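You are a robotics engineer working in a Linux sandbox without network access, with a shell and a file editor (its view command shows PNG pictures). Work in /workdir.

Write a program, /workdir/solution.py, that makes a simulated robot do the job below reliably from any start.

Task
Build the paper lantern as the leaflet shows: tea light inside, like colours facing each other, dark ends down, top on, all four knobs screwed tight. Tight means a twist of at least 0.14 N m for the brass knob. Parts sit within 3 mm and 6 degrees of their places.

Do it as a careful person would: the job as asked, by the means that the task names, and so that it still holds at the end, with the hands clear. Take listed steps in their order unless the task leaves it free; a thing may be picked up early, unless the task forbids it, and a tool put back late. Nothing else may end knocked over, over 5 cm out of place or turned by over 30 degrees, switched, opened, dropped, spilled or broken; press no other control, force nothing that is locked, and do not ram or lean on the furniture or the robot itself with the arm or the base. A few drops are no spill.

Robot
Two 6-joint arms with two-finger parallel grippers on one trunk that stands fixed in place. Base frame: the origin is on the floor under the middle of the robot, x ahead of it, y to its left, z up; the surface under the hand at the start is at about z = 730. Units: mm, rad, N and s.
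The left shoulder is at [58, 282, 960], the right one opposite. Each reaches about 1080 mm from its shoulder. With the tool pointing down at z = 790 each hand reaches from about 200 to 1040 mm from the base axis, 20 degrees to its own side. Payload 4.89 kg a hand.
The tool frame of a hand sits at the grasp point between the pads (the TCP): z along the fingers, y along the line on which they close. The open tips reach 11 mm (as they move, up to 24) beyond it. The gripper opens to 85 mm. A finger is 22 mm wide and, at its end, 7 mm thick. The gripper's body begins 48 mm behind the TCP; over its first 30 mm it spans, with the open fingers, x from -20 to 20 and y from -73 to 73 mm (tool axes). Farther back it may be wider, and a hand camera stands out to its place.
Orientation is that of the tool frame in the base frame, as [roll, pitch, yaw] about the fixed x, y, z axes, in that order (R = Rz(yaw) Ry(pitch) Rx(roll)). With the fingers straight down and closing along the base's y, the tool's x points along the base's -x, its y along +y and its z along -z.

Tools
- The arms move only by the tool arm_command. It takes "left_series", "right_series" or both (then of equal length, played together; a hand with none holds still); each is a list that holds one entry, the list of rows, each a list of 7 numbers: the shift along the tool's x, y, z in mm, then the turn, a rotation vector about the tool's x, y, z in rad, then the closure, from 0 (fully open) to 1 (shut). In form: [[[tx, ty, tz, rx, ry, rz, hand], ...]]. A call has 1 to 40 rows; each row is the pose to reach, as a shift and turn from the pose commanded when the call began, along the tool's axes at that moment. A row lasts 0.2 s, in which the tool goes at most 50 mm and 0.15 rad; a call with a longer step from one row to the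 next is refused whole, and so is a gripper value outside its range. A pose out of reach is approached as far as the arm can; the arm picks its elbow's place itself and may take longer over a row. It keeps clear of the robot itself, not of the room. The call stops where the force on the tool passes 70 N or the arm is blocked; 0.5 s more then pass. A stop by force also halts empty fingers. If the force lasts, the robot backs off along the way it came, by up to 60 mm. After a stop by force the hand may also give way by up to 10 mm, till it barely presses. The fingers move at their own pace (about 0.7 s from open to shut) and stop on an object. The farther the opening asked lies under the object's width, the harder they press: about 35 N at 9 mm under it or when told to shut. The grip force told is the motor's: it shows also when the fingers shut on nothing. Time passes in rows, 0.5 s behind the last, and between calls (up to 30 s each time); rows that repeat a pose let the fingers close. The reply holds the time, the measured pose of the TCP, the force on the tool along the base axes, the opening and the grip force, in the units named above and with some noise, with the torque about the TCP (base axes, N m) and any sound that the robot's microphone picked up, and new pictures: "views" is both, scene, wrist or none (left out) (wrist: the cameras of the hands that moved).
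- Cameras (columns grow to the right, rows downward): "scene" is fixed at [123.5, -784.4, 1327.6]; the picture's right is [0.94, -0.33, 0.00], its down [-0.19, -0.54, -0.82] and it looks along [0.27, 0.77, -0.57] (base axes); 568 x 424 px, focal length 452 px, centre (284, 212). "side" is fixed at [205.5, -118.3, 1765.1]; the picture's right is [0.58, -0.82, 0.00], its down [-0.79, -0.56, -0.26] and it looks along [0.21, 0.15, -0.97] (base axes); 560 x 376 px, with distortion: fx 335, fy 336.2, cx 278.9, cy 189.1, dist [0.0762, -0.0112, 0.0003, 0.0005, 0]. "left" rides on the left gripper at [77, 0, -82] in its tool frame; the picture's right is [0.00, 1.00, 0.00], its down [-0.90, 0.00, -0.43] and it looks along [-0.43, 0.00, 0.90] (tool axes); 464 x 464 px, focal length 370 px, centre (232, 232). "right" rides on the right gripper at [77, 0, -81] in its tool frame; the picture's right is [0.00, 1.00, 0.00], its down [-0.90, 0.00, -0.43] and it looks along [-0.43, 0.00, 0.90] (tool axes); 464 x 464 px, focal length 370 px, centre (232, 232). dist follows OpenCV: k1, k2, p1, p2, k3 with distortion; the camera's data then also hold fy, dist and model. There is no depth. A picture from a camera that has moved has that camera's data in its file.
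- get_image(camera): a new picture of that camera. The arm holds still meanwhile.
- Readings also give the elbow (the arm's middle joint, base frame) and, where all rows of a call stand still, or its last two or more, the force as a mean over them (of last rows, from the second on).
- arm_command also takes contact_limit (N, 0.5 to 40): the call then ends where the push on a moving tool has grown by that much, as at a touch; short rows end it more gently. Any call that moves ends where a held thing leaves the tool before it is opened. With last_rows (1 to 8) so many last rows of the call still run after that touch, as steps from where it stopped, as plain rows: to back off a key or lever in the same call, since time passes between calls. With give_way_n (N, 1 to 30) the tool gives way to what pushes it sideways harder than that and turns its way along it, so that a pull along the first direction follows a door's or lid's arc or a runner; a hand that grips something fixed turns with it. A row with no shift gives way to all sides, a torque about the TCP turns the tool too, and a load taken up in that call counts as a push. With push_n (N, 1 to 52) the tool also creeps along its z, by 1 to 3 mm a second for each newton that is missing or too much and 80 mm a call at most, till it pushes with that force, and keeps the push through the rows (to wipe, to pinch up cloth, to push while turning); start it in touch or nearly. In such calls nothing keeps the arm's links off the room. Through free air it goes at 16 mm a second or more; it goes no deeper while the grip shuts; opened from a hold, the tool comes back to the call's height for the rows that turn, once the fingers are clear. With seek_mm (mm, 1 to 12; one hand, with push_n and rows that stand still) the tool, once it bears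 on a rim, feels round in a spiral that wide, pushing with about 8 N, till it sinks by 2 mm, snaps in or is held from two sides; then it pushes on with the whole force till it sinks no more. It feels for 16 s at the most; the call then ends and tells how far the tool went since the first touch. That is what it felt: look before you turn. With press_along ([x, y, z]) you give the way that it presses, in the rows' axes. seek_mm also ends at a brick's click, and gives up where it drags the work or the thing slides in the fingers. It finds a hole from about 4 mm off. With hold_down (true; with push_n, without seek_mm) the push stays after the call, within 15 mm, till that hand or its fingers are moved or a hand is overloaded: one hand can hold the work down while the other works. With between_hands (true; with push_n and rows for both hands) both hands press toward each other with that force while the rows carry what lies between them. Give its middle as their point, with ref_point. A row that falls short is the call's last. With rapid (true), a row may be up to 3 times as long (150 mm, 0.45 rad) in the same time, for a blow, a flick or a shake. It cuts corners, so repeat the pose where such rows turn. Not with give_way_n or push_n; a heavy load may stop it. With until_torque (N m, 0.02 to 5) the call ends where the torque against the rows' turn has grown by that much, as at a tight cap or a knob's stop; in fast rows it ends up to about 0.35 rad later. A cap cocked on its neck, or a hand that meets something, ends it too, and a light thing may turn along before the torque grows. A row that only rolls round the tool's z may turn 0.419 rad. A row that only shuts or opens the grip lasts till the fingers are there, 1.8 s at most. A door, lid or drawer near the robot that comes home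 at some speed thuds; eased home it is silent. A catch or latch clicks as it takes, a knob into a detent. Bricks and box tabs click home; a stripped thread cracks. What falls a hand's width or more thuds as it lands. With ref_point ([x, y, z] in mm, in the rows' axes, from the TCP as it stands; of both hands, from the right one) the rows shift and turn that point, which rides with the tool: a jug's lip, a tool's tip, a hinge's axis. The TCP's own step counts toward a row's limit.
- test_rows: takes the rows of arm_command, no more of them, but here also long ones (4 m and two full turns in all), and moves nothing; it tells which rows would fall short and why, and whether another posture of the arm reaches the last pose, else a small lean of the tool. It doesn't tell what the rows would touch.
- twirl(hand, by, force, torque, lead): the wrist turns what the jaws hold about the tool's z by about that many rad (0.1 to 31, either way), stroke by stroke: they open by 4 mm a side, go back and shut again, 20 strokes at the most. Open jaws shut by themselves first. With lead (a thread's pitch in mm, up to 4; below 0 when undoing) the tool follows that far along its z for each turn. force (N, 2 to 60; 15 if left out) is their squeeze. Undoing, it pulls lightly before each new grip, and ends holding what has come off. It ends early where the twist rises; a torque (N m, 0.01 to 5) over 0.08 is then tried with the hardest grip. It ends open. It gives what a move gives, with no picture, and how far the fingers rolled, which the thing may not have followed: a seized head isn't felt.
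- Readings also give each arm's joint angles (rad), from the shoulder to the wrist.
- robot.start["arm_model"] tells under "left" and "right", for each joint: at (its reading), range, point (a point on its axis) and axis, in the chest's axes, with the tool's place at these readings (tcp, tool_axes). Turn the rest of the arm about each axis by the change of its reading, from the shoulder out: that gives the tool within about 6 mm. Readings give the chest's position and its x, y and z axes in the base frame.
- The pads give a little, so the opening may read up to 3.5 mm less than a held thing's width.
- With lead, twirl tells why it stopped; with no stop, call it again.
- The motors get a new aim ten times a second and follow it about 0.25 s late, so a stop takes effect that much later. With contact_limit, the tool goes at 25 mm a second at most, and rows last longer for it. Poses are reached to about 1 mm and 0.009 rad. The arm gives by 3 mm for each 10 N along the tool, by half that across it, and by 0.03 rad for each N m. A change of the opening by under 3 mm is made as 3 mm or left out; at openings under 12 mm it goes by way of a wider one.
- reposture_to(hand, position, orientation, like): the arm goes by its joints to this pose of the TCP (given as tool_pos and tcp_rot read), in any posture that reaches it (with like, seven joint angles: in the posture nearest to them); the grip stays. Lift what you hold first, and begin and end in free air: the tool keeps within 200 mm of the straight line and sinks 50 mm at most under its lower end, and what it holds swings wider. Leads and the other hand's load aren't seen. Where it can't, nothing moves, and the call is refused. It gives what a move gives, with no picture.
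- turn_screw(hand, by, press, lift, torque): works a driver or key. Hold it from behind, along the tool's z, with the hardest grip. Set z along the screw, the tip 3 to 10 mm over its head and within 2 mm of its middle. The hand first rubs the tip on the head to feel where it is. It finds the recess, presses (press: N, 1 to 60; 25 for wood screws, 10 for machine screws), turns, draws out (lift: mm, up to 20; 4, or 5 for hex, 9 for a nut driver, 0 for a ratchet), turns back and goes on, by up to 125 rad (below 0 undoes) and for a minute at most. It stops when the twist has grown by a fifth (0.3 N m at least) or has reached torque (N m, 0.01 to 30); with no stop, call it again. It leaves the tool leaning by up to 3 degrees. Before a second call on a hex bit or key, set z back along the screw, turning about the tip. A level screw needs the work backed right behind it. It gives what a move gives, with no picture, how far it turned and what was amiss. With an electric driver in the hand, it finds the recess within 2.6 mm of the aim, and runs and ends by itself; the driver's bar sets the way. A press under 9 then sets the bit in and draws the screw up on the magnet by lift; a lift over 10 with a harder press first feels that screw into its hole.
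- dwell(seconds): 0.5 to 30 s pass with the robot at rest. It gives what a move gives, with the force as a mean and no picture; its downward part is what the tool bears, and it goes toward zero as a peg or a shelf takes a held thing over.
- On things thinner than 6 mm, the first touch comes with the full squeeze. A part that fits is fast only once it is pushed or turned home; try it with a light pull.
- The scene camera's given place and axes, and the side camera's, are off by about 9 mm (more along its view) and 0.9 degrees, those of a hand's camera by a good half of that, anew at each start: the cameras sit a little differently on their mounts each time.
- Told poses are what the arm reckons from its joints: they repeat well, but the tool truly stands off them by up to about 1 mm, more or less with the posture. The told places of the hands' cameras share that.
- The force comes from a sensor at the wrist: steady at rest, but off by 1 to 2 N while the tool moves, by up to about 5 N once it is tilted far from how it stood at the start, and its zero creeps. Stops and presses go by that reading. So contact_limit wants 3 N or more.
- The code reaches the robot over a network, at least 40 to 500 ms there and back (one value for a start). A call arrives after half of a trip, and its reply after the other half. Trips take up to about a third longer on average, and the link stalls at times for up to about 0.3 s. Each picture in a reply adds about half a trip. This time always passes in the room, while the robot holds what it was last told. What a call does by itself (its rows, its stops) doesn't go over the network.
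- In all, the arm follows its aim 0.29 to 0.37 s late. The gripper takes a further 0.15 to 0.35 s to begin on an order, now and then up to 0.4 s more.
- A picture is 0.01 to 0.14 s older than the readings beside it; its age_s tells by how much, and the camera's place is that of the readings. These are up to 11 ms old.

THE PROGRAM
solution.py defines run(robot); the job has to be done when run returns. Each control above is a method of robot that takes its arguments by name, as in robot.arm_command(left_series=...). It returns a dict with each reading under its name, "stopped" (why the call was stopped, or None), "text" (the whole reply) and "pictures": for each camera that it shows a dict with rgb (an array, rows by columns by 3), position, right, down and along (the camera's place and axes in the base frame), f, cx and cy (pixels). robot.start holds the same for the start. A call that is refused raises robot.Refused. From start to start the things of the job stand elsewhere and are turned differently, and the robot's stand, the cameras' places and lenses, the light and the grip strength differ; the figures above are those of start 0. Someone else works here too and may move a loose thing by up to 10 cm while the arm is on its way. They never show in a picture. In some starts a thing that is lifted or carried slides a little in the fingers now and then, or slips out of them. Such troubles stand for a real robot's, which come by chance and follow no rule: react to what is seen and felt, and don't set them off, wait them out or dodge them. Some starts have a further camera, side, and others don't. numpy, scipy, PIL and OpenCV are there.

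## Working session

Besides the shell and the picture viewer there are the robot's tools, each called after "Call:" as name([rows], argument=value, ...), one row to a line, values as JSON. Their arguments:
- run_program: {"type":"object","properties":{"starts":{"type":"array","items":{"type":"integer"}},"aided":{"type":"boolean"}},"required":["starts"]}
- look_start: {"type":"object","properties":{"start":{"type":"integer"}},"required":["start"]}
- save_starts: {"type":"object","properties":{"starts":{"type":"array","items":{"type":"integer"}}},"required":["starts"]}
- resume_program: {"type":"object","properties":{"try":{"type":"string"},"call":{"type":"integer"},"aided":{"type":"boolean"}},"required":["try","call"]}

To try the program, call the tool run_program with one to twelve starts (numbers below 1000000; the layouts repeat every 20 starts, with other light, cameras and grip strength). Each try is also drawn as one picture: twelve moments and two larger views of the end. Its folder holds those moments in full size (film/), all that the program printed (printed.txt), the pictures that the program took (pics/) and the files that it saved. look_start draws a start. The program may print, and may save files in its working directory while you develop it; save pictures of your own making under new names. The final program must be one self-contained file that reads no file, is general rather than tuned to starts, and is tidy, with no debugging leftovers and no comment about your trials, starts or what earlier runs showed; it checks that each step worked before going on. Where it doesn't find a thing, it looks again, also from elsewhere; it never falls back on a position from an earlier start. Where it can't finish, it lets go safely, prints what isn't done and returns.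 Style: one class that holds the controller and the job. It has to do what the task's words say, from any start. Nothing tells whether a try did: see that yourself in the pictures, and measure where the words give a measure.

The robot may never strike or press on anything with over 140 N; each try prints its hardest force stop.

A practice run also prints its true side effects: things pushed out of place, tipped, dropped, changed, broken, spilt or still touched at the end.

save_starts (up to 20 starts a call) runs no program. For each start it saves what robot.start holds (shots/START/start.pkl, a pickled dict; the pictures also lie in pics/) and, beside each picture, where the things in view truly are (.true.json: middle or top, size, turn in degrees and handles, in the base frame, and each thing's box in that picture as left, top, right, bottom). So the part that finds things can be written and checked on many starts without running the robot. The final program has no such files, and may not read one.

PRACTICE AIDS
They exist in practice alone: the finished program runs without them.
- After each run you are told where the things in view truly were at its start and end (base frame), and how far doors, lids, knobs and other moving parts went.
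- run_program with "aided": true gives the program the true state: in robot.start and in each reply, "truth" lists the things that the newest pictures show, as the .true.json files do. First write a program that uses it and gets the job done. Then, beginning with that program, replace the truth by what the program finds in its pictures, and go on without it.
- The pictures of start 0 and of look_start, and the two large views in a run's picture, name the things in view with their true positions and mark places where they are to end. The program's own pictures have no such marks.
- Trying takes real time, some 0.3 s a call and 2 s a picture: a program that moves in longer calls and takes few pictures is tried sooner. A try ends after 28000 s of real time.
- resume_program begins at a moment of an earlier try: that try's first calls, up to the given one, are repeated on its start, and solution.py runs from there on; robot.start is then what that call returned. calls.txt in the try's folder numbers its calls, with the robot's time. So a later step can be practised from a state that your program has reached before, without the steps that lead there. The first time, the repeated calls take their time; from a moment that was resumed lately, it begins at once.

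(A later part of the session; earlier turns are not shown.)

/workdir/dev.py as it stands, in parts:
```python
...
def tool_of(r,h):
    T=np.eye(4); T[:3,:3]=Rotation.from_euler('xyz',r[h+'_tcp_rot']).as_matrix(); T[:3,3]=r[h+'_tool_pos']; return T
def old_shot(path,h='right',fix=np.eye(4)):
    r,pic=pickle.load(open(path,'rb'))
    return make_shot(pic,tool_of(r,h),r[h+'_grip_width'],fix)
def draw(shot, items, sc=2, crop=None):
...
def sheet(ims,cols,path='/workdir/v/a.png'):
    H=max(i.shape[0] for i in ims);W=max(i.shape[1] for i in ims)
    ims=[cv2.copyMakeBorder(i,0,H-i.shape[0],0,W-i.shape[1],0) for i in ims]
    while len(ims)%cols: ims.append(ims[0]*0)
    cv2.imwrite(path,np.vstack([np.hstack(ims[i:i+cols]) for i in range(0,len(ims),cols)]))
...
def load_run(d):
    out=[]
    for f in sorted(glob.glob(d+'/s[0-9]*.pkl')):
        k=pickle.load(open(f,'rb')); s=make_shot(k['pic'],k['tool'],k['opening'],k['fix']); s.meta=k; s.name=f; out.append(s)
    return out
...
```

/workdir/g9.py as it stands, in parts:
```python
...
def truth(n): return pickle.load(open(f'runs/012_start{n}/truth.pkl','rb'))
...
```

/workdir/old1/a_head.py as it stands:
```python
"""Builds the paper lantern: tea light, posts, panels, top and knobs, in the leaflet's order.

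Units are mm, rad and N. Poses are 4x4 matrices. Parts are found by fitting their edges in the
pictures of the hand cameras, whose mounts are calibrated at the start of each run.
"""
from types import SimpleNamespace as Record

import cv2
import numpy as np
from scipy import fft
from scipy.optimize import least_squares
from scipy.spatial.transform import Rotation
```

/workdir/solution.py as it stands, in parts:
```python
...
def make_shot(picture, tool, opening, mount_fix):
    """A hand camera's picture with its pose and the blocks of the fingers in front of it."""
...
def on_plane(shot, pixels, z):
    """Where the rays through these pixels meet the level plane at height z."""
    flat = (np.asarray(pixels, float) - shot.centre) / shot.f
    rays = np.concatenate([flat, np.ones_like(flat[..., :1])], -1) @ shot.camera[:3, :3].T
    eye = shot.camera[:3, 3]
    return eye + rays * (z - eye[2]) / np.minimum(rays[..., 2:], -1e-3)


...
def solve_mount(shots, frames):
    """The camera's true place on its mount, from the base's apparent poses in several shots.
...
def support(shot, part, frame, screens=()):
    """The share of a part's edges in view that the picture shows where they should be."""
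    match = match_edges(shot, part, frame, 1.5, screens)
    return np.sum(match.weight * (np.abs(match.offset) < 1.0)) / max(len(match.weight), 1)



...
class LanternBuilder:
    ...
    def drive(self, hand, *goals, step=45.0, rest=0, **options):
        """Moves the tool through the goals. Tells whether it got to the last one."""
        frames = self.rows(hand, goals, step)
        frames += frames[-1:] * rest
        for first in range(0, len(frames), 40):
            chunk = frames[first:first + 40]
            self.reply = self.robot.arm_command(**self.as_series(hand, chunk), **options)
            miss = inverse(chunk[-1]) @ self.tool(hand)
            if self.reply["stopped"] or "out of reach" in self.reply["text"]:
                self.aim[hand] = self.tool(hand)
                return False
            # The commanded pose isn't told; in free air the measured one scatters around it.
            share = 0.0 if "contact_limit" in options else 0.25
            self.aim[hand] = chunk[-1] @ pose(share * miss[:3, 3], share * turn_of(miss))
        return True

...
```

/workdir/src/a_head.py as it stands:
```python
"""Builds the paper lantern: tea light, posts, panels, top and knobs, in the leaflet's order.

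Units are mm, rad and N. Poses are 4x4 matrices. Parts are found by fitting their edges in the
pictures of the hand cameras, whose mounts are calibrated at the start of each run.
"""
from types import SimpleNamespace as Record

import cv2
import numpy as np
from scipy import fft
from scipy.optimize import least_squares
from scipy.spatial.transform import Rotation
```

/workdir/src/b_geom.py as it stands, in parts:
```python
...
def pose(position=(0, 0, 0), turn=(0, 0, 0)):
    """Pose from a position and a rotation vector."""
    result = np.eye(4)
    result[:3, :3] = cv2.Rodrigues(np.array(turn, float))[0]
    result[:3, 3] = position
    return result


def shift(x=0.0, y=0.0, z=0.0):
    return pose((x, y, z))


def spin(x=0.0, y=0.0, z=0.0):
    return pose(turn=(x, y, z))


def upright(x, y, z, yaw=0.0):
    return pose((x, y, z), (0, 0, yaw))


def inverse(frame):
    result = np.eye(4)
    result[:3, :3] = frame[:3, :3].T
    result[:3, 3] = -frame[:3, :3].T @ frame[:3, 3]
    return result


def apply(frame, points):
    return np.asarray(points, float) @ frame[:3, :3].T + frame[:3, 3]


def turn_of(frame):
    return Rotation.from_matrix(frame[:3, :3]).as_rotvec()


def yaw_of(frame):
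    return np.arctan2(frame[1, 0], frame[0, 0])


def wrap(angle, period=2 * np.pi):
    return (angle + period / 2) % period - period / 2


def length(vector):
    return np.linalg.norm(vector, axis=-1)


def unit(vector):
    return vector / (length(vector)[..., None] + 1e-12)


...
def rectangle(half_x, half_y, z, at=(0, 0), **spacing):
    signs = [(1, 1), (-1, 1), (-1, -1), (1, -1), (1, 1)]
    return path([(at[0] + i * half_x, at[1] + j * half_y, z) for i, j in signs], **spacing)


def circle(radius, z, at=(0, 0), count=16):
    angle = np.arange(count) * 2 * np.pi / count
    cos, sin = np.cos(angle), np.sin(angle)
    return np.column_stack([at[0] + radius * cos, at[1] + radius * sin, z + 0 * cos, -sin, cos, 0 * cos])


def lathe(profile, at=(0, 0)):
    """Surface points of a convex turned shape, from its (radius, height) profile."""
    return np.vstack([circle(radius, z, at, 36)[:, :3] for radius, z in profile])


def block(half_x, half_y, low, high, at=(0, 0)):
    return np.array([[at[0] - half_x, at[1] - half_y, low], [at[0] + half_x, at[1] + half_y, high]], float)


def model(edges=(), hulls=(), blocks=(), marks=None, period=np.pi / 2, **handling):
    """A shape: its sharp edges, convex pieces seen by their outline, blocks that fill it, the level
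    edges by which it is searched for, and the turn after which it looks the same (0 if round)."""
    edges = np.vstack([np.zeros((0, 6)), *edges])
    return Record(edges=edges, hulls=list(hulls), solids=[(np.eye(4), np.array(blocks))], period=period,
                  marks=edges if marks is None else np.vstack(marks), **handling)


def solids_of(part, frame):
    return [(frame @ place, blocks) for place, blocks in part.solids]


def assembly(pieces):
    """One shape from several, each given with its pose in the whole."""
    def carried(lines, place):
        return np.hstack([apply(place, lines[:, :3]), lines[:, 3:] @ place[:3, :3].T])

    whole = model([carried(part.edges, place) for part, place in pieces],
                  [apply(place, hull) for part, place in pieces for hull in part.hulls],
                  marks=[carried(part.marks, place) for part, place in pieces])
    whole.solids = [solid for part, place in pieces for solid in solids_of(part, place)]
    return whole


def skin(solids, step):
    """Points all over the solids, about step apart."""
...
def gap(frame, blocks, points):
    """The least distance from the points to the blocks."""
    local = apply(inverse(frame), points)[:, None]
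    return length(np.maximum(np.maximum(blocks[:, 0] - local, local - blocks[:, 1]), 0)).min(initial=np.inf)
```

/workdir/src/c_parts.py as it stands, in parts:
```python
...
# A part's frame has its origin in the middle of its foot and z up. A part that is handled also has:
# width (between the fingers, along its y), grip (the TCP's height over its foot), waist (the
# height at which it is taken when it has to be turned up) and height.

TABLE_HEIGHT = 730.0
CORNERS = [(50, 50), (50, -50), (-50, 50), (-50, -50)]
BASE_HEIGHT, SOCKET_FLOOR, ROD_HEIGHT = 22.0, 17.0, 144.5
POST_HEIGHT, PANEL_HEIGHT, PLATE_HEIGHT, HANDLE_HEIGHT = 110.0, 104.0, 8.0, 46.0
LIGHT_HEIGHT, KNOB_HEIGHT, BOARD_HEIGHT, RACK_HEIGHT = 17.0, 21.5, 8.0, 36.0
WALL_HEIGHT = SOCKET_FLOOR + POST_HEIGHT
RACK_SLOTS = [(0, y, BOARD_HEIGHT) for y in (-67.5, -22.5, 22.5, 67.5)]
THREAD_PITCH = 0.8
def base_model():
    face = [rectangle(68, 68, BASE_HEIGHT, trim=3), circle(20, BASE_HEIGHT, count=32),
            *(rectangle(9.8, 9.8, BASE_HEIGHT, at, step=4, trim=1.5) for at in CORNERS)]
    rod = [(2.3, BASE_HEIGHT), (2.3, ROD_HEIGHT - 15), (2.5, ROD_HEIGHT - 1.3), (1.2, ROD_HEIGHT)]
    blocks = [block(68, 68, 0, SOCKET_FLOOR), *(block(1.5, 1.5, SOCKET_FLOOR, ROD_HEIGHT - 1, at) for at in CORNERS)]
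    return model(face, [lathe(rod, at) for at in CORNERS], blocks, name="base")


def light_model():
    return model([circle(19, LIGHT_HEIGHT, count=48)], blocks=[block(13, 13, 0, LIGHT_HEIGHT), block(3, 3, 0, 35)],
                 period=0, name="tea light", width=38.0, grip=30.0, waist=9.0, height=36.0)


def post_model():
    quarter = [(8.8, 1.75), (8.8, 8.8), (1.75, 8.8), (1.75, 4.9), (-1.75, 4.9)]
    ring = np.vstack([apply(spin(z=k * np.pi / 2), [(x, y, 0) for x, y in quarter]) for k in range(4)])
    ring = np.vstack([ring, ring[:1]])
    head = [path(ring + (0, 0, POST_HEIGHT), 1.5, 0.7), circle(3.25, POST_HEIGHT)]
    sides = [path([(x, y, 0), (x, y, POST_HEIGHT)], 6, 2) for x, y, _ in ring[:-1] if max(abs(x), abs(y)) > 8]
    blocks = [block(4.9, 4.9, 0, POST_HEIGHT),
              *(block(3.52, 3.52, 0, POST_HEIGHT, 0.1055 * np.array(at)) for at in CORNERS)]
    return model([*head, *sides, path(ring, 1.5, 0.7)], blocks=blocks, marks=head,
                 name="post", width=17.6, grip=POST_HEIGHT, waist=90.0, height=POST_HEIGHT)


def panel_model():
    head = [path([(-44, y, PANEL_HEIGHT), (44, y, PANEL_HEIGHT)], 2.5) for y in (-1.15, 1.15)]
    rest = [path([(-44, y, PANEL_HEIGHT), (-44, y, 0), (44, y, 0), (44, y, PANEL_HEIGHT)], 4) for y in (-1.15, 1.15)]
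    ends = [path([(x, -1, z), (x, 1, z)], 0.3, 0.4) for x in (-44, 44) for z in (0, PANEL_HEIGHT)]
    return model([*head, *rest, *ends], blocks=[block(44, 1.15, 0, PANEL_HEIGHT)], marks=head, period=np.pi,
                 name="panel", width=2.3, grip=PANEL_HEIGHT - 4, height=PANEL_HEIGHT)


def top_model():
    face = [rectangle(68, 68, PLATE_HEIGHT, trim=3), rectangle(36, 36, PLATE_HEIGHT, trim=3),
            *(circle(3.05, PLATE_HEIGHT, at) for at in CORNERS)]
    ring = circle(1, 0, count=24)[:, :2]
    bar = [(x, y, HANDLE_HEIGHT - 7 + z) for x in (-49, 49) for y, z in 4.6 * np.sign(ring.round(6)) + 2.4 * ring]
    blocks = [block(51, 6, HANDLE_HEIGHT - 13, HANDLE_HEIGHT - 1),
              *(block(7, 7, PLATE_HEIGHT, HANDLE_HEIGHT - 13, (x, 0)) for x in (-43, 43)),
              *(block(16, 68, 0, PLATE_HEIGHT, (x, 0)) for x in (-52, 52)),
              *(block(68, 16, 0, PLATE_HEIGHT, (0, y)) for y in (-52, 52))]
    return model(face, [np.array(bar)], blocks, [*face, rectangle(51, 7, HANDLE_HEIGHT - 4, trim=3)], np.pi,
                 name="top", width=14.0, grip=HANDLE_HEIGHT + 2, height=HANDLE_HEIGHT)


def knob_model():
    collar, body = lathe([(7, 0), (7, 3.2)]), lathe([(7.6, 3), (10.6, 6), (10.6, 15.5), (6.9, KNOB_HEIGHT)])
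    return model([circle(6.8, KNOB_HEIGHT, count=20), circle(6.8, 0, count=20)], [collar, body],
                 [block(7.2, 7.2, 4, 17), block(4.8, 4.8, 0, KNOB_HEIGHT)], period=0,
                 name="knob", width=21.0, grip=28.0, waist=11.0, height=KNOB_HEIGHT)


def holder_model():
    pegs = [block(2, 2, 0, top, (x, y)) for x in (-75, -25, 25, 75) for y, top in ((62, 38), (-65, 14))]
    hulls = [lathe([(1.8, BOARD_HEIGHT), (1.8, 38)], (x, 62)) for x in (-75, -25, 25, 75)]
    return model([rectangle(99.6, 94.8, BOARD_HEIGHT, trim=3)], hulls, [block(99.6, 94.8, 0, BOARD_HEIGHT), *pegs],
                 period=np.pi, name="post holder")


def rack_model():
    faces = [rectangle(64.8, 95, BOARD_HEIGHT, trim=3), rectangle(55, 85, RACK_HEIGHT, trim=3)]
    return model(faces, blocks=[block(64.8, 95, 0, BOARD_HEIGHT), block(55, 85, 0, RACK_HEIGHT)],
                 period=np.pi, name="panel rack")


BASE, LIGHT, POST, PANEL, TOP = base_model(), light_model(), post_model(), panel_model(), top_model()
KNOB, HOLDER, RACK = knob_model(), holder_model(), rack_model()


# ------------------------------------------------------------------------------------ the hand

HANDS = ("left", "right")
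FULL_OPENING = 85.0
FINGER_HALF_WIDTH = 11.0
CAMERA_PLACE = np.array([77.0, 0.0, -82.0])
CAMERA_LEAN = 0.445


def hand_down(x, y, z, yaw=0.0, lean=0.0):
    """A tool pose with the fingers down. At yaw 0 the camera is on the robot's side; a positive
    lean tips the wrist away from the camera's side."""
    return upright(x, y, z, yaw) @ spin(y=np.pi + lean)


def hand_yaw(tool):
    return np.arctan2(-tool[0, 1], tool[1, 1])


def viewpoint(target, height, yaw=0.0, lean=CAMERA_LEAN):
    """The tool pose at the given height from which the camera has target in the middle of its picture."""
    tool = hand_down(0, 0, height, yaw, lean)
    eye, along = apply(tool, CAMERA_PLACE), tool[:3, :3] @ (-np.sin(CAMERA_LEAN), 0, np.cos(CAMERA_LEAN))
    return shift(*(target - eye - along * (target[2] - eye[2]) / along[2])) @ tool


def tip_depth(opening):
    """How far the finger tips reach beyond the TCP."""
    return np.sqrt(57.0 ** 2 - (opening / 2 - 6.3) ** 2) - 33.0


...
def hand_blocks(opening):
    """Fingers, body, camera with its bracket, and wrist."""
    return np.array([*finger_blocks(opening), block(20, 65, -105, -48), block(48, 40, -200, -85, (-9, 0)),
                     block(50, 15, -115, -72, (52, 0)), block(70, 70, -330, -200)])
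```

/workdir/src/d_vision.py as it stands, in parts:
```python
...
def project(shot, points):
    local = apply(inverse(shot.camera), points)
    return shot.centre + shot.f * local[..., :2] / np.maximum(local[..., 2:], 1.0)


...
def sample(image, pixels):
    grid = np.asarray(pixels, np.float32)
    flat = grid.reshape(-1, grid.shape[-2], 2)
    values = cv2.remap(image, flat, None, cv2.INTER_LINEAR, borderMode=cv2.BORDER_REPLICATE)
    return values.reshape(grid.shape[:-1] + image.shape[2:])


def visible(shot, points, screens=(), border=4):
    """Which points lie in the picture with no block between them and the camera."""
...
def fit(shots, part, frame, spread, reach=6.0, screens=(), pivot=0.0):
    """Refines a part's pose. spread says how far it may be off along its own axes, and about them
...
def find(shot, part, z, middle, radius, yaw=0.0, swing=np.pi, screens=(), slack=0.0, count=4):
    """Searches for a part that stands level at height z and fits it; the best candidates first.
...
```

```bash
cd /workdir && cat > g13.py <<'E'
from dev import *
ims=[]
for k in (0,2,3,4,5,6,7,8):
    d=f'runs/012_start{k}'; S=load_run(d); T=pickle.load(open(d+'/truth.pkl','rb')); cal=pickle.load(open(d+'/cal.pkl','rb'))
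    z=728.6
    # refit table z
    for s,part,nm in ((S[7],RACK,'panel holder'),(S[17],HOLDER,'post holder'),(S[8],TOP,'lantern top')):
        t0=time.time()
        R=find(s,part,z+.5,s.camera[:3,3],300)
        tr=[t for t in T if t['name']==nm]
        print(k,nm,[(r.frame[:3,3].round(1).tolist(),round(np.degrees(yaw_of(r.frame)),1),round(float(r.support),2),int(r.count)) for r in R[:3]],[(t['centre'],t['yaw']) for t in tr],round(time.time()-t0,2))
        if k in (0,3,5,7) and nm!='lantern top': ims.append(draw(s,[(part,R[0].frame)],1))
sheet(ims,4)
E
python3 g13.py
```

```text
0 panel holder [([384.3, 178.6, 729.2], np.float64(-87.7), 0.85, 292), ([364.2, 177.9, 729.1], np.float64(-87.7), 0.72, 247), ([394.4, 179.1, 729.2], np.float64(-87.7), 0.72, 246)] [([384.0, 179.0, 748.0], -87.0)] 1.54
0 post holder [([398.7, -275.5, 728.8], np.float64(86.9), 0.92, 242), ([398.0, -288.8, 728.9], np.float64(87.0), 0.53, 139), ([371.8, -274.0, 729.0], np.float64(86.8), 0.53, 138)] [([399.0, -275.0, 749.0], -93.0)] 0.81
0 lantern top [([546.2, 2.0, 729.2], np.float64(87.5), 0.95, 341), ([546.4, 8.6, 729.1], np.float64(87.6), 0.56, 203), ([545.9, -4.2, 729.2], np.float64(87.6), 0.52, 185)] [([546.0, 3.0, 753.0], -92.0)] 1.83
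2 panel holder [([441.9, 260.5, 729.2], np.float64(81.8), 0.7, 268), ([435.0, 261.5, 729.1], np.float64(81.8), 0.65, 249), ([420.5, 263.6, 729.2], np.float64(81.8), 0.5, 193)] [([443.0, 261.0, 748.0], -98.0)] 1.41
2 post holder [([439.7, -230.3, 729.0], np.float64(-90.0), 0.92, 245), ([424.8, -230.4, 729.0], np.float64(-90.0), 0.53, 141), ([439.7, -241.3, 729.1], np.float64(90.1), 0.52, 139)] [([440.0, -230.0, 749.0], -90.0)] 0.74
2 lantern top [([616.3, 79.2, 729.2], np.float64(83.6), 0.82, 299), ([617.1, 85.3, 729.1], np.float64(83.6), 0.4, 147), ([615.7, 73.2, 729.1], np.float64(83.6), 0.38, 138)] [([617.0, 79.0, 753.0], -96.0)] 1.48
3 panel holder [([485.7, 145.5, 729.2], np.float64(74.0), 0.89, 332), ([474.3, 148.8, 729.1], np.float64(74.0), 0.64, 243), ([504.0, 97.1, 729.0], np.float64(-15.9), 0.5, 158)] [([485.0, 146.0, 748.0], -106.0)] 0.88
3 post holder [([490.6, -329.9, 729.1], np.float64(90.0), 0.83, 196), ([478.0, -329.9, 729.1], np.float64(90.0), 0.53, 128), ([389.3, -329.9, 729.1], np.float64(90.0), 0.48, 124)] [([490.0, -330.0, 749.0], -90.0)] 0.5
3 lantern top [([665.7, -29.3, 729.1], np.float64(-88.1), 0.92, 332), ([665.5, -22.3, 729.1], np.float64(-88.1), 0.51, 184), ([697.7, -28.2, 729.1], np.float64(-88.1), 0.49, 174)] [([665.0, -29.0, 753.0], -88.0)] 1.25
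4 panel holder [([494.4, 311.6, 729.0], np.float64(-87.5), 0.91, 348), ([483.4, 311.1, 729.1], np.float64(-87.7), 0.62, 239), ([493.9, 323.1, 729.0], np.float64(-87.5), 0.56, 213)] [([494.0, 313.0, 748.0], -87.0)] 0.97
4 post holder [([490.4, -175.8, 729.0], np.float64(83.7), 0.89, 238), ([476.5, -174.3, 729.0], np.float64(83.6), 0.54, 145), ([489.4, -185.1, 729.0], np.float64(83.7), 0.49, 133)] [([490.0, -176.0, 749.0], -96.0)] 0.49
4 lantern top [([646.3, 102.1, 729.1], np.float64(-83.4), 0.9, 325), ([647.0, 95.9, 729.1], np.float64(-83.4), 0.45, 163), ([645.6, 108.1, 729.1], np.float64(-83.4), 0.44, 160)] [([646.0, 103.0, 753.0], -83.0)] 1.13
5 panel holder [([532.5, 179.0, 729.2], np.float64(-88.7), 0.83, 318), ([525.3, 178.8, 729.2], np.float64(-88.7), 0.76, 290), ([541.8, 179.2, 729.2], np.float64(-88.8), 0.73, 278)] [([533.0, 180.0, 748.0], -89.0)] 0.86
5 post holder [([539.9, -280.7, 728.8], np.float64(89.8), 0.84, 224), ([530.5, -280.7, 728.9], np.float64(89.8), 0.51, 137), ([557.8, -280.8, 728.9], np.float64(89.8), 0.5, 133)] [([540.0, -280.0, 749.0], -90.0)] 0.49
5 lantern top [([699.0, 0.5, 729.3], np.float64(89.4), 0.94, 338), ([699.0, 7.3, 729.2], np.float64(89.5), 0.53, 192), ([698.9, -5.8, 729.2], np.float64(89.5), 0.51, 181)] [([700.0, 1.0, 753.0], -90.0)] 1.12
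6 panel holder [([397.6, 140.2, 729.1], np.float64(66.4), 0.77, 249), ([391.0, 143.1, 729.1], np.float64(66.4), 0.7, 227), ([413.0, 100.6, 729.1], np.float64(-23.7), 0.59, 204)] [([397.0, 140.0, 748.0], -114.0)] 0.89
6 post holder [([391.0, -329.6, 728.8], np.float64(89.9), 0.93, 243), ([361.5, -329.5, 729.0], np.float64(90.0), 0.58, 150), ([391.0, -320.7, 729.0], np.float64(89.9), 0.51, 132)] [([390.0, -330.0, 749.0], -90.0)] 0.52
6 lantern top [([562.0, -43.8, 729.2], np.float64(89.2), 0.93, 332), ([594.0, -44.4, 729.1], np.float64(88.7), 0.5, 179), ([562.1, -36.2, 729.2], np.float64(89.1), 0.48, 171)] [([562.0, -44.0, 753.0], -91.0)] 1.15
7 panel holder [([538.6, 238.1, 729.3], np.float64(-72.0), 0.88, 339), ([531.1, 235.7, 729.2], np.float64(-72.0), 0.85, 327), ([518.9, 231.7, 729.2], np.float64(-72.0), 0.72, 275)] [([531.0, 237.0, 748.0], -72.0)] 0.92
7 post holder [([540.7, -229.9, 728.9], np.float64(-90.0), 0.84, 221), ([535.2, -229.9, 729.0], np.float64(89.8), 0.69, 186), ([438.5, -230.1, 729.0], np.float64(-89.8), 0.46, 124)] [([540.0, -230.0, 749.0], -90.0)] 0.5
7 lantern top [([699.8, 49.1, 729.2], np.float64(89.9), 0.94, 338), ([699.8, 55.7, 729.1], np.float64(-90.2), 0.54, 196), ([699.8, 43.0, 729.1], np.float64(89.9), 0.52, 187)] [([700.0, 50.0, 753.0], -90.0)] 1.16
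8 panel holder [([433.0, 244.9, 729.1], np.float64(80.9), 0.9, 344), ([423.0, 246.5, 729.1], np.float64(80.9), 0.75, 286), ([441.6, 243.5, 729.1], np.float64(80.9), 0.68, 262)] [([432.0, 246.0, 748.0], -99.0)] 0.92
8 post holder [([440.3, -229.9, 729.0], np.float64(90.1), 0.91, 243), ([440.4, -216.1, 729.1], np.float64(-90.0), 0.56, 149), ([440.4, -240.7, 729.1], np.float64(-90.0), 0.54, 144)] [([440.0, -230.0, 749.0], -90.0)] 0.5
8 lantern top [([600.1, 49.5, 729.1], np.float64(89.9), 0.94, 341), ([600.2, 55.9, 729.1], np.float64(89.9), 0.54, 196), ([600.1, 43.2, 729.1], np.float64(89.9), 0.5, 181)] [([600.0, 50.0, 753.0], -90.0)] 1.16
```

View /workdir/v/a.png

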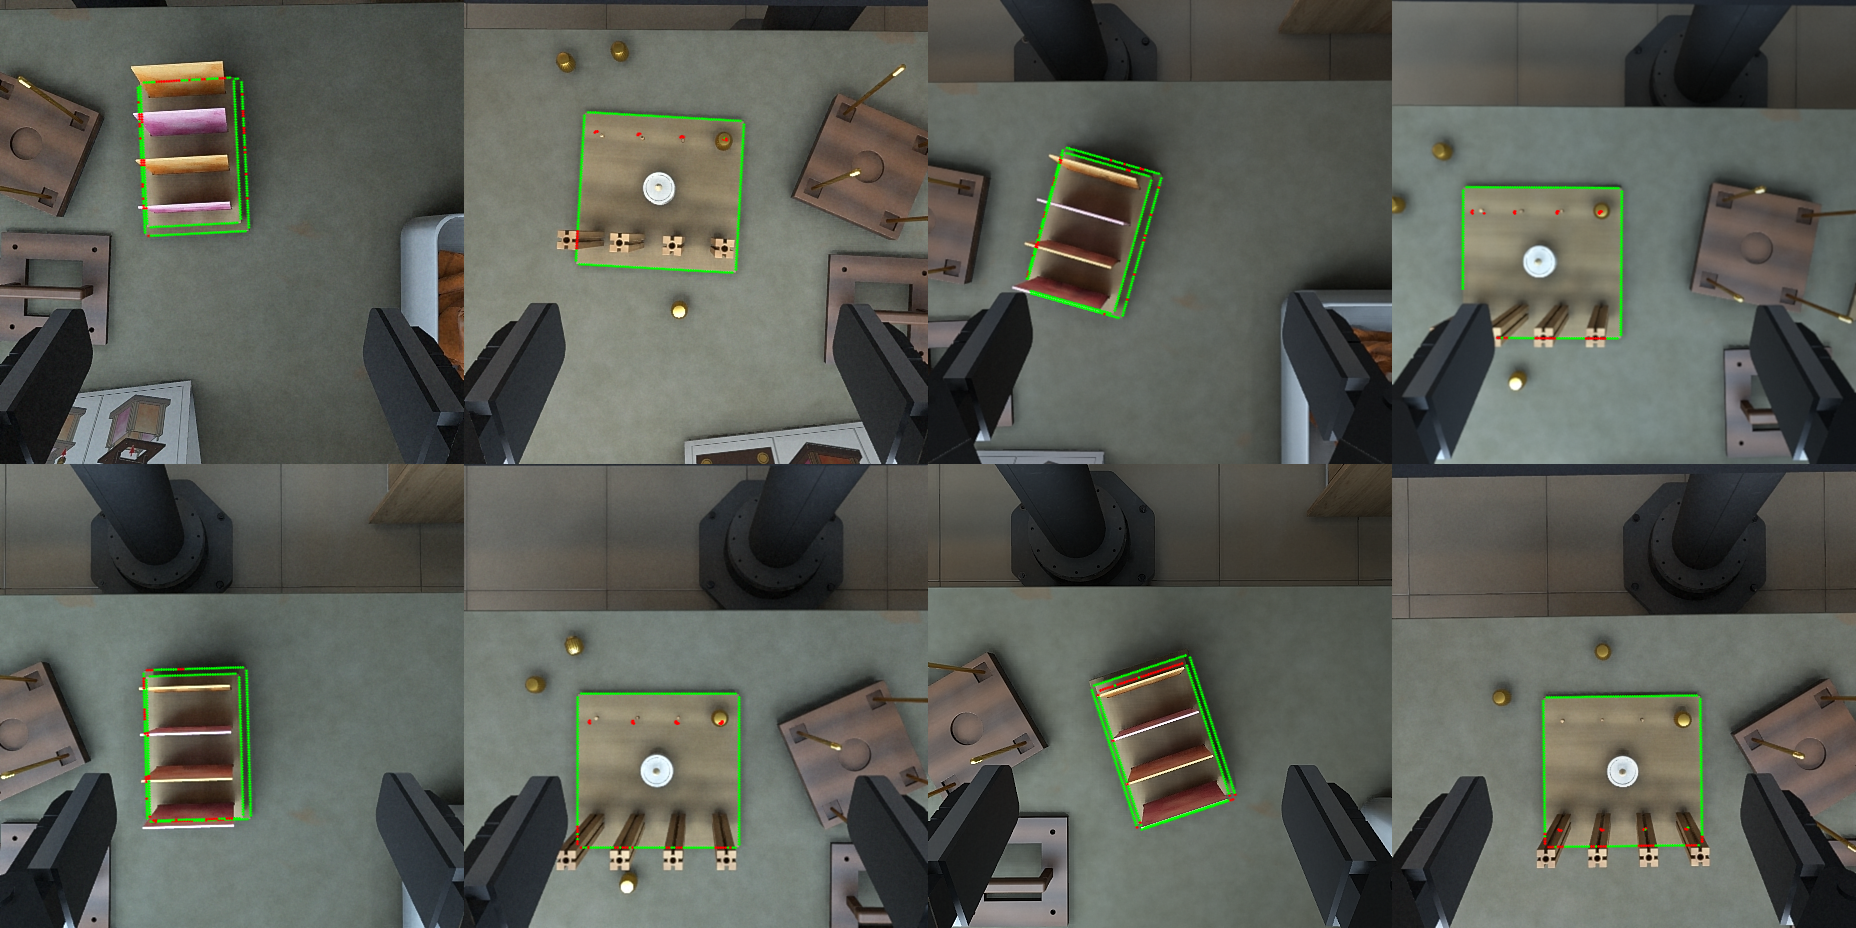

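```bash
cd /workdir && cat > g14.py <<'E'
from dev import *
FULL=assembly([(RACK,np.eye(4))]+[(PANEL,shift(*s)) for s in RACK_SLOTS]); FULL.period=np.pi
def tint(shot,frame,screens):
    x,z=np.meshgrid(np.linspace(-38,38,12),np.linspace(50,98,8))
    side=np.sign(apply(inverse(frame),shot.camera[:3,3])[1])
    pts=apply(frame,np.column_stack([x.ravel(),np.full(x.size,1.3*side),z.ravel()]))
    v=visible(shot,pts,screens)
    if v.sum()<3: return None
    c=np.median(sample(shot.rgb,project(shot,pts[v])),axis=0)
    grey=np.median(shot.rgb[np.ptp(shot.rgb,axis=2)<0.25*shot.rgb.max(axis=2)],axis=0)
    w=c/grey
    return round(float((c[1]-c[2])/c[0]),2),round(float((w[1]-w[2])/w[0]),2),int(abs(apply(inverse(frame),shot.camera[:3,3])[1]))
for k in (0,2,3,4,5,6,7,8):
    d=f'runs/012_start{k}'; S=load_run(d); T=pickle.load(open(d+'/truth.pkl','rb'))
    z=729; s=S[7]; t0=time.time()
    R=find(s,FULL,z,s.camera[:3,3],300); F=R[0].frame; F=F@spin(z=wrap(yaw_of(F)+np.pi/2,np.pi)-np.pi/2-yaw_of(F))
    print(k,'rack',[(round(float(r.support),2),int(r.count)) for r in R[:3]],F[:2,3],[t['centre'] for t in T if t['name']=='panel holder'],round(time.time()-t0,1))
    P=[fit([s],PANEL,F@shift(*q),[1.5,1.5,.3,.01,.01,.02],3.5,solids_of(FULL,F)[:1]) for q in RACK_SLOTS]
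    print('   ',[(round(float(p.support),2),tint(s,p.frame,sum([solids_of(PANEL,q.frame) for q in P if q is not p],[]))) for p in P])
    s=S[17]; t0=time.time()
    R=find(s,POST,z+8,s.camera[:3,3],250,count=8); print('    posts',[(round(float(r.support),2),int(r.count),*r.frame[:2,3].round().astype(int).tolist()) for r in R[:6]],round(time.time()-t0,1))
    R=find(s,LIGHT,z+8,s.camera[:3,3],250,count=4); print('    light',[(round(float(r.support),2),int(r.count),*r.frame[:2,3].round().astype(int).tolist()) for r in R[:4]])
E
python3 g14.py
```

```text
0 rack [(0.92, 763), (0.59, 468), (0.5, 409)] [384.086 178.783] [[384.0, 179.0, 748.0]] 2.8
    [(0.85, (0.33, 0.29, 166)), (0.96, (-0.2, -0.26, 120)), (0.99, (0.31, 0.27, 75)), (0.81, (-0.2, -0.26, 30))]
    posts [(0.97, 221, 465, -204), (0.98, 214, 459, -304), (0.98, 212, 457, -353), (0.9, 209, 462, -254), (0.47, 110, 464, -214), (0.44, 101, 459, -207)] 0.5
    light [(0.92, 44, 396, -275), (0.92, 44, 395, -275), (0.92, 44, 396, -275), (0.72, 34, 370, -24)]
2 rack [(0.82, 623), (0.48, 368), (0.48, 366)] [441.575 260.606] [[443.0, 261.0, 748.0]] 2.0
    [(0.61, (0.32, 0.27, 110)), (0.62, (-0.2, -0.25, 64)), (0.64, (0.27, 0.22, 17)), (0.91, (0.01, -0.03, 27))]
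    posts [(0.95, 207, 501, -306), (0.93, 203, 501, -155), (0.9, 199, 502, -205), (0.85, 188, 502, -255), (0.61, 136, 496, -161), (0.29, 63, 464, -106)] 0.3
    light [(1.0, 48, 436, -230), (1.0, 48, 436, -230), (1.0, 48, 436, -230), (0.7, 33, 427, -8)]
3 rack [(0.92, 747), (0.58, 469), (0.56, 464)] [485.244 145.716] [[485.0, 146.0, 748.0]] 1.8
    [(0.8, (0.32, 0.28, 40)), (0.99, (-0.06, -0.12, 2)), (0.9, (0.12, 0.09, 49)), (0.99, (0.04, 0.0, 94))]
    posts [(0.93, 202, 553, -305), (0.82, 178, 553, -255), (0.97, 153, 552, -355), (0.52, 112, 549, -300), (0.48, 103, 548, -249), (0.47, 101, 556, -301)] 0.3
    light [(1.0, 48, 488, -330), (1.0, 48, 488, -330), (1.0, 48, 488, -330), (1.0, 48, 488, -330)]
4 rack [(0.92, 802), (0.58, 502), (0.56, 483)] [494.89 311.7 ] [[494.0, 313.0, 748.0]] 1.9
    [(0.84, (0.32, 0.28, 51)), (1.0, (-0.07, -0.15, 5)), (0.95, (0.1, 0.07, 39)), (0.9, (0.03, -0.0, 83))]
    posts [(0.98, 213, 555, -158), (0.94, 203, 544, -257), (0.78, 168, 549, -207), (0.62, 133, 551, -162), (0.47, 103, 543, -210), (0.43, 93, 539, -254)] 0.3
    light [(1.0, 48, 487, -175), (1.0, 48, 487, -175), (1.0, 48, 487, -175), (1.0, 48, 487, -175)]
5 rack [(0.95, 793), (0.63, 569), (0.65, 494)] [532.853 179.163] [[533.0, 180.0, 748.0]] 1.8
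    [(0.95, (0.28, 0.23, 15)), (0.92, (0.03, -0.0, 29)), (0.95, (0.14, 0.11, 74)), (0.98, (0.03, 0.0, 120))]
    posts [(0.95, 204, 602, -256), (0.94, 201, 602, -306), (0.9, 193, 602, -206), (0.98, 188, 601, -356), (0.49, 105, 597, -302), (0.43, 92, 612, -306)] 0.3
    light [(1.0, 48, 537, -281), (1.0, 48, 537, -281), (1.0, 48, 537, -281), (1.0, 48, 537, -281)]
6 rack [(0.83, 656), (0.53, 415), (0.5, 397)] [397.472 140.249] [[397.0, 140.0, 748.0]] 1.5
    [(0.69, (0.3, 0.27, 108)), (0.66, (-0.17, -0.26, 63)), (0.86, (0.29, 0.25, 17)), (0.84, (0.05, 0.01, 26))]
    posts [(0.91, 196, 453, -354), (0.9, 179, 453, -405), (0.91, 166, 453, -255), (0.95, 158, 453, -304), (0.43, 93, 450, -409), (0.44, 93, 449, -399)] 0.2
    light [(0.94, 45, 388, -330), (0.94, 45, 388, -330), (0.92, 44, 387, -330), (0.6, 28, 385, -64)]
7 rack [(0.98, 751), (0.62, 521), (0.56, 428)] [531.293 235.757] [[531.0, 237.0, 748.0]] 1.8
    [(0.96, (0.31, 0.26, 17)), (0.98, (0.03, -0.02, 26)), (0.98, (0.15, 0.12, 71)), (0.97, (0.06, 0.02, 116))]
    posts [(0.97, 208, 603, -305), (0.94, 203, 603, -155), (0.94, 202, 603, -205), (0.92, 198, 603, -255), (0.57, 123, 591, -254), (0.5, 109, 597, -252)] 0.2
    light [(1.0, 48, 538, -230), (1.0, 48, 538, -230), (1.0, 48, 538, -230), (0.81, 38, 519, -2)]
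8 rack [(0.92, 709), (0.6, 483), (0.55, 420)] [433.034 244.919] [[432.0, 246.0, 748.0]] 1.2
    [(0.82, (0.33, 0.29, 121)), (0.85, (-0.25, -0.28, 76)), (1.0, (0.3, 0.26, 29)), (0.91, (-0.02, -0.04, 15))]
    posts [(0.76, 165, 502, -155), (0.75, 165, 502, -305), (0.74, 163, 502, -205), (0.64, 142, 502, -255), (0.43, 94, 497, -300), (0.42, 91, 497, -160)] 0.2
    light [(1.0, 48, 437, -230), (1.0, 48, 437, -230), (1.0, 48, 437, -230), (1.0, 48, 437, -230)]
```

```bash
cd /workdir && mkdir -p old2 && cp src/* old2/ && python3 - <<'E'
import re
p='src/c_parts.py'; s=open(p).read()
s=s.replace('''# width (between the fingers, along its y), grip (the TCP's height over its foot), waist (the
# height at which it is taken when it has to be turned up) and height.''','''# width (between the fingers, along its y), grip (the TCP's height over its foot), waist (the
# height at which it is taken with a leaning hand), height, and peek (where it is held, from its
# seat, so that the camera sees both it and the seat).''')
s=s.replace('grip=30.0, waist=9.0, height=36.0)','grip=30.0, waist=9.0, height=LIGHT_HEIGHT, peek=(0, 0, 170))')
s=s.replace('waist=90.0, height=POST_HEIGHT)','waist=90.0, height=POST_HEIGHT, peek=(0, 0, 160))')
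s=s.replace('grip=PANEL_HEIGHT - 4, height=PANEL_HEIGHT)','grip=PANEL_HEIGHT - 4, height=PANEL_HEIGHT, peek=(0, 25, 135))')
s=s.replace('grip=HANDLE_HEIGHT + 2, height=HANDLE_HEIGHT)','grip=HANDLE_HEIGHT + 2, height=HANDLE_HEIGHT, peek=(30, 0, 40))')
s=s.replace('waist=11.0, height=KNOB_HEIGHT)','waist=11.0, height=KNOB_HEIGHT, peek=(25, 0, 44))')
s=s.replace('''    hulls = [lathe([(1.8, BOARD_HEIGHT), (1.8, 38)], (x, 62)) for x in (-75, -25, 25, 75)]
    return model([rectangle(99.6, 94.8, BOARD_HEIGHT, trim=3)], hulls, [block(99.6, 94.8, 0, BOARD_HEIGHT), *pegs],
                 period=np.pi, name="post holder")''','''    return model([rectangle(99.6, 94.8, BOARD_HEIGHT, trim=3)], blocks=[block(99.6, 94.8, 0, BOARD_HEIGHT), *pegs],
                 period=np.pi, name="post holder")''')
s=s.replace('''RACK_SLOTS = [(0, y, BOARD_HEIGHT) for y in (-67.5, -22.5, 22.5, 67.5)]''','''RACK_SLOTS = [shift(0, y, BOARD_HEIGHT) for y in (-67.5, -22.5, 22.5, 67.5)]''')
s=s.replace('''KNOB, HOLDER, RACK = knob_model(), holder_model(), rack_model()
''','''KNOB, HOLDER, RACK = knob_model(), holder_model(), rack_model()
FULL_RACK = assembly([(RACK, shift()), *((PANEL, slot) for slot in RACK_SLOTS)], np.pi)


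def leaflet():
    """The steps in their order: which hand brings which part to which seat in the base's frame."""
    def step(hand, part, seat, colour=None):
        return Record(hand=hand, part=part, seat=seat, colour=colour)

    corners = [CORNERS[k] for k in (0, 1, 2, 3)]
    sides = [(-1, "orange"), (0, "pink"), (1, "orange"), (2, "pink")]
    return [step("right", LIGHT, shift(z=SOCKET_FLOOR)),
            *(step("right", POST, shift(*at, SOCKET_FLOOR)) for at in corners),
            *(step("left", PANEL, spin(z=k * np.pi / 2) @ shift(0, 50, BASE_HEIGHT), colour) for k, colour in sides),
            step("left", TOP, upright(0, 0, WALL_HEIGHT, np.pi / 2)),
            *(step("right", KNOB, shift(*at, WALL_HEIGHT + PLATE_HEIGHT)) for at in corners)]
''')
s=s.replace('''    corners = [CORNERS[k] for k in (0, 1, 2, 3)]
''','').replace('for at in corners','for at in CORNERS')
s=s.replace('''def viewpoint(''','''def hand_lean(tool):
    return np.arctan2(-tool[2, 0], -tool[2, 2]) * -1


def viewpoint(''').replace("np.arctan2(-tool[2, 0], -tool[2, 2]) * -1","np.arctan2(tool[2, 0], -tool[2, 2])")
open(p,'w').write(s)
p='src/b_geom.py'; s=open(p).read()
s=s.replace("def assembly(pieces):","def assembly(pieces, period=np.pi / 2):").replace("marks=[carried(part.marks, place) for part, place in pieces])","marks=[carried(part.marks, place) for part, place in pieces], period=period)")
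s=s.replace('''def inverse(frame):''','''def at_height(frame, z):
    return shift(z=z - frame[2, 3]) @ frame


def inverse(frame):''')
open(p,'w').write(s)
E
cat > src/e_things.py <<'E'


# ------------------------------------------------------------------------- recognising the parts

def brass_spots(shot, z):
    """Where, at height z, the picture shows patches of brass with the size and shape of a knob."""
    rgb = cv2.GaussianBlur(shot.rgb, (0, 0), 0.8)
    grey = rgb[np.ptp(rgb, axis=2) < 0.25 * rgb.max(axis=2)]
    red, green, blue = np.moveaxis(rgb / unit(np.median(grey, axis=0)), 2, 0)
    light = red + green + blue + 20
    yellow = (np.minimum(red, green) - blue) / light
    rows, columns = np.indices(light.shape)
    _, _, stats, seeds = cv2.connectedComponentsWithStats((yellow > 0.16).astype(np.uint8))
    spots = []
    for seed, area in zip(seeds[1:], stats[1:, cv2.CC_STAT_AREA]):
        size = KNOB.width * shot.f / apply(inverse(shot.camera), on_plane(shot, seed, z))[2]
        if not 0.08 < area / size ** 2 < 1.6:
            continue
        away = np.hypot(columns - seed[0], rows - seed[1]) / size
        ring = (away > 0.9) & (away < 1.3)
        metal = (yellow > np.median(yellow[ring]) / 2 + 0.1) | (light > 1.45 * np.median(light[ring]))
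        metal = cv2.morphologyEx((metal & (away < 1.1)).astype(np.uint8), cv2.MORPH_CLOSE, np.ones((3, 3)))
        contours = cv2.findContours(metal, cv2.RETR_EXTERNAL, cv2.CHAIN_APPROX_SIMPLE)[0]
        if contours:
            middle, sides, _ = cv2.minAreaRect(max(contours, key=lambda c: cv2.pointPolygonTest(c, seed, True)))
            spot = on_plane(shot, middle, z)
            if min(sides) > 0.6 * size and max(sides) < 1.6 * size and all(length(spot - s) > 8 for s in spots):
                spots.append(spot)
    return spots


def knob_rests(middle):
    """A knob with this middle standing, and lying in twelve directions."""
    turns = [spin(), *(spin(z=k * np.pi / 6) @ spin(y=1.5) for k in range(12))]
    return [shift(*middle) @ turn @ shift(z=-KNOB.waist) for turn in turns]


def stands(frame):
    return frame[2, 2] > 0.9


def colour_at(shot, points, screens=()):
    """The median colour of those of the points that are in view."""
    seen = points[visible(shot, points, screens)]
    return np.median(sample(shot.rgb, project(shot, seen)), axis=0) if len(seen) else np.full(3, np.nan)


def panel_tint(shot, frame, screens):
    """How much greener than blue a panel's face is: more for orange than for pink."""
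    side = 1.3 * np.sign(apply(inverse(frame), shot.camera[:3, 3])[1])
    face = [(x, side, z) for x in range(-36, 37, 6) for z in range(50, 99, 6)]
    red, green, blue = colour_at(shot, apply(frame, face), screens)
    return (green - blue) / red


def bore_shade(shot, frame):
    """The brightness of the middle of a knob's foot over that of its rim: low where the bore is."""
    middle, rim = (colour_at(shot, apply(frame, circle(radius, -0.3)[:, :3])).sum() for radius in (1.0, 5.0))
    return middle / rim


def settle(shots, part, frame):
    """Fits a loose part that stands or lies about as in frame."""
    if abs(frame[2, 2]) < 0.5:
        return fit(shots, part, frame, [3, 3, 3, 0.2, 0.02, 0], 5.5, pivot=part.waist)
    tilt = 0.02 * (part is PANEL)
    screens = [(frame, np.array([block(55, 20, 0, RACK_HEIGHT - BOARD_HEIGHT)]))] * (part is PANEL)
    return fit(shots, part, frame, [3, 3, 3, tilt, tilt / 2, 0.05 * (part.period > 0)], 8, screens, part.height)


def examine(shots, part, frame):
    """A loose part's pose from several pictures, given how it looked in the first one."""
    ray = apply(frame, (0, 0, part.height / 2)) - shots[0].camera[:3, 3]
    starts = [shift(*(ray * rise / ray[2])) @ frame for rise in (0, BOARD_HEIGHT, -BOARD_HEIGHT)]
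    best = max((settle(shots, part, start) for start in starts), key=lambda result: result.support)
    if part is KNOB:
        rests = knob_rests(apply(best.frame, (0, 0, KNOB.waist)))
        best = max((settle(shots, part, rest) for rest in rests), key=lambda result: result.support)
    return best
E
cat > src/f_ctl.py <<'E'


# -------------------------------------------------------------------------------------- the job

class Trouble(Exception):
    """Something didn't work out; it may be tried again."""


class LanternBuilder:
    """The controller of both arms, and the job. One hand works at a time; the other one is parked."""

    PARKED = {"left": hand_down(480, 450, 1080), "right": hand_down(480, -450, 1080)}
    OUTLOOKS = [(x, y) for x in (420, 620) for y in (0, -220, 220, -420, 420)]
    SURVEY_HEIGHT = 1090.0
    HOVER = 45.0
    MAX_YAW = 2.4
    TRIES = 6
    TIGHT = 0.2

    def __init__(self, robot):
        self.robot = robot
        self.reply = robot.start
        self.arms = {hand: Record(hand=hand, aim=self.tool(hand), closure=0.0, mount_fix=np.eye(4),
                                  table=TABLE_HEIGHT) for hand in HANDS}
        self.arm = self.arms["right"]
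        self.held = None
        self.lantern = None
        self.built = [(BASE, shift())]
        self.things = []
        self.rack = None
        self.slot_colours = {}

    # ---------------------------------------------------------------------------------- moving

    def tool(self, hand=None):
        hand = hand or self.arm.hand
        frame = shift(*self.reply[hand + "_tool_pos"])
        frame[:3, :3] = Rotation.from_euler("xyz", self.reply[hand + "_tcp_rot"]).as_matrix()
        return frame

    def opening(self):
        return self.reply[self.arm.hand + "_grip_width"]

    def series(self, frames):
        changes = [inverse(self.arm.aim) @ frame for frame in frames]
        rows = [[*map(float, change[:3, 3]), *map(float, turn_of(change)), self.arm.closure] for change in changes]
        return {self.arm.hand + "_series": [rows]}

    def drive(self, *goals, step=45.0, rest=0, **options):
        """Moves the tool in straight lines through the goals. Tells whether it got to the last one."""
        frames = []
        for start, goal in zip([self.arm.aim, *goals], goals):
            change = inverse(start) @ goal
            count = int(np.ceil(max(length(change[:3, 3]) / step, length(turn_of(change)) / 0.14, 1)))
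            frames += [start @ pose(change[:3, 3] * share, turn_of(change) * share)
                       for share in np.arange(1, count + 1) / count]
        frames += frames[-1:] * rest
        for first in range(0, len(frames), 40):
            chunk = frames[first:first + 40]
            self.reply = self.robot.arm_command(**self.series(chunk), **options)
            stopped = self.reply["stopped"] or ""
            arrived = not stopped and "out of reach" not in self.reply["text"]
            # The commanded pose isn't told; in free air the measured one scatters around it.
            share = 1.0 if not arrived else 0.0 if options else 0.25
            miss = inverse(chunk[-1]) @ self.tool()
            self.arm.aim = chunk[-1] @ pose(share * miss[:3, 3], share * turn_of(miss))
            if self.held and ("left the tool" in stopped or self.opening() < self.held.part.width / 2):
                name, self.held = self.held.part.name, None
                raise Trouble(f"the {name} slipped out of the fingers")
            if not arrived:
                return False
        return True

    def feel(self, goal, limit, step=1.0):
        """Moves gently and stops at a touch. Tells whether the way was free."""
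        return self.drive(goal, step=step, contact_limit=limit)

    def grip(self, opening):
        self.arm.closure = float(np.clip(1 - opening / FULL_OPENING, 0, 1))
        self.drive(self.arm.aim, rest=2)

    def clear_height(self, tool):
        """The TCP height at which the hand, turned like this, and its load pass over all the work."""
        solids = [(tool, hand_blocks(self.opening())), *self.load(tool)]
        ceiling = skin(solids_of(assembly(self.built), shift(z=self.arm.table)), 200)[:, 2].max() + 15
        return tool[2, 3] + ceiling - skin(solids, 200)[:, 2].min()

    def route(self, goal):
        """Up, across and down; the halfway pose makes the wrist turn the way that it can."""
        start = self.arm.aim
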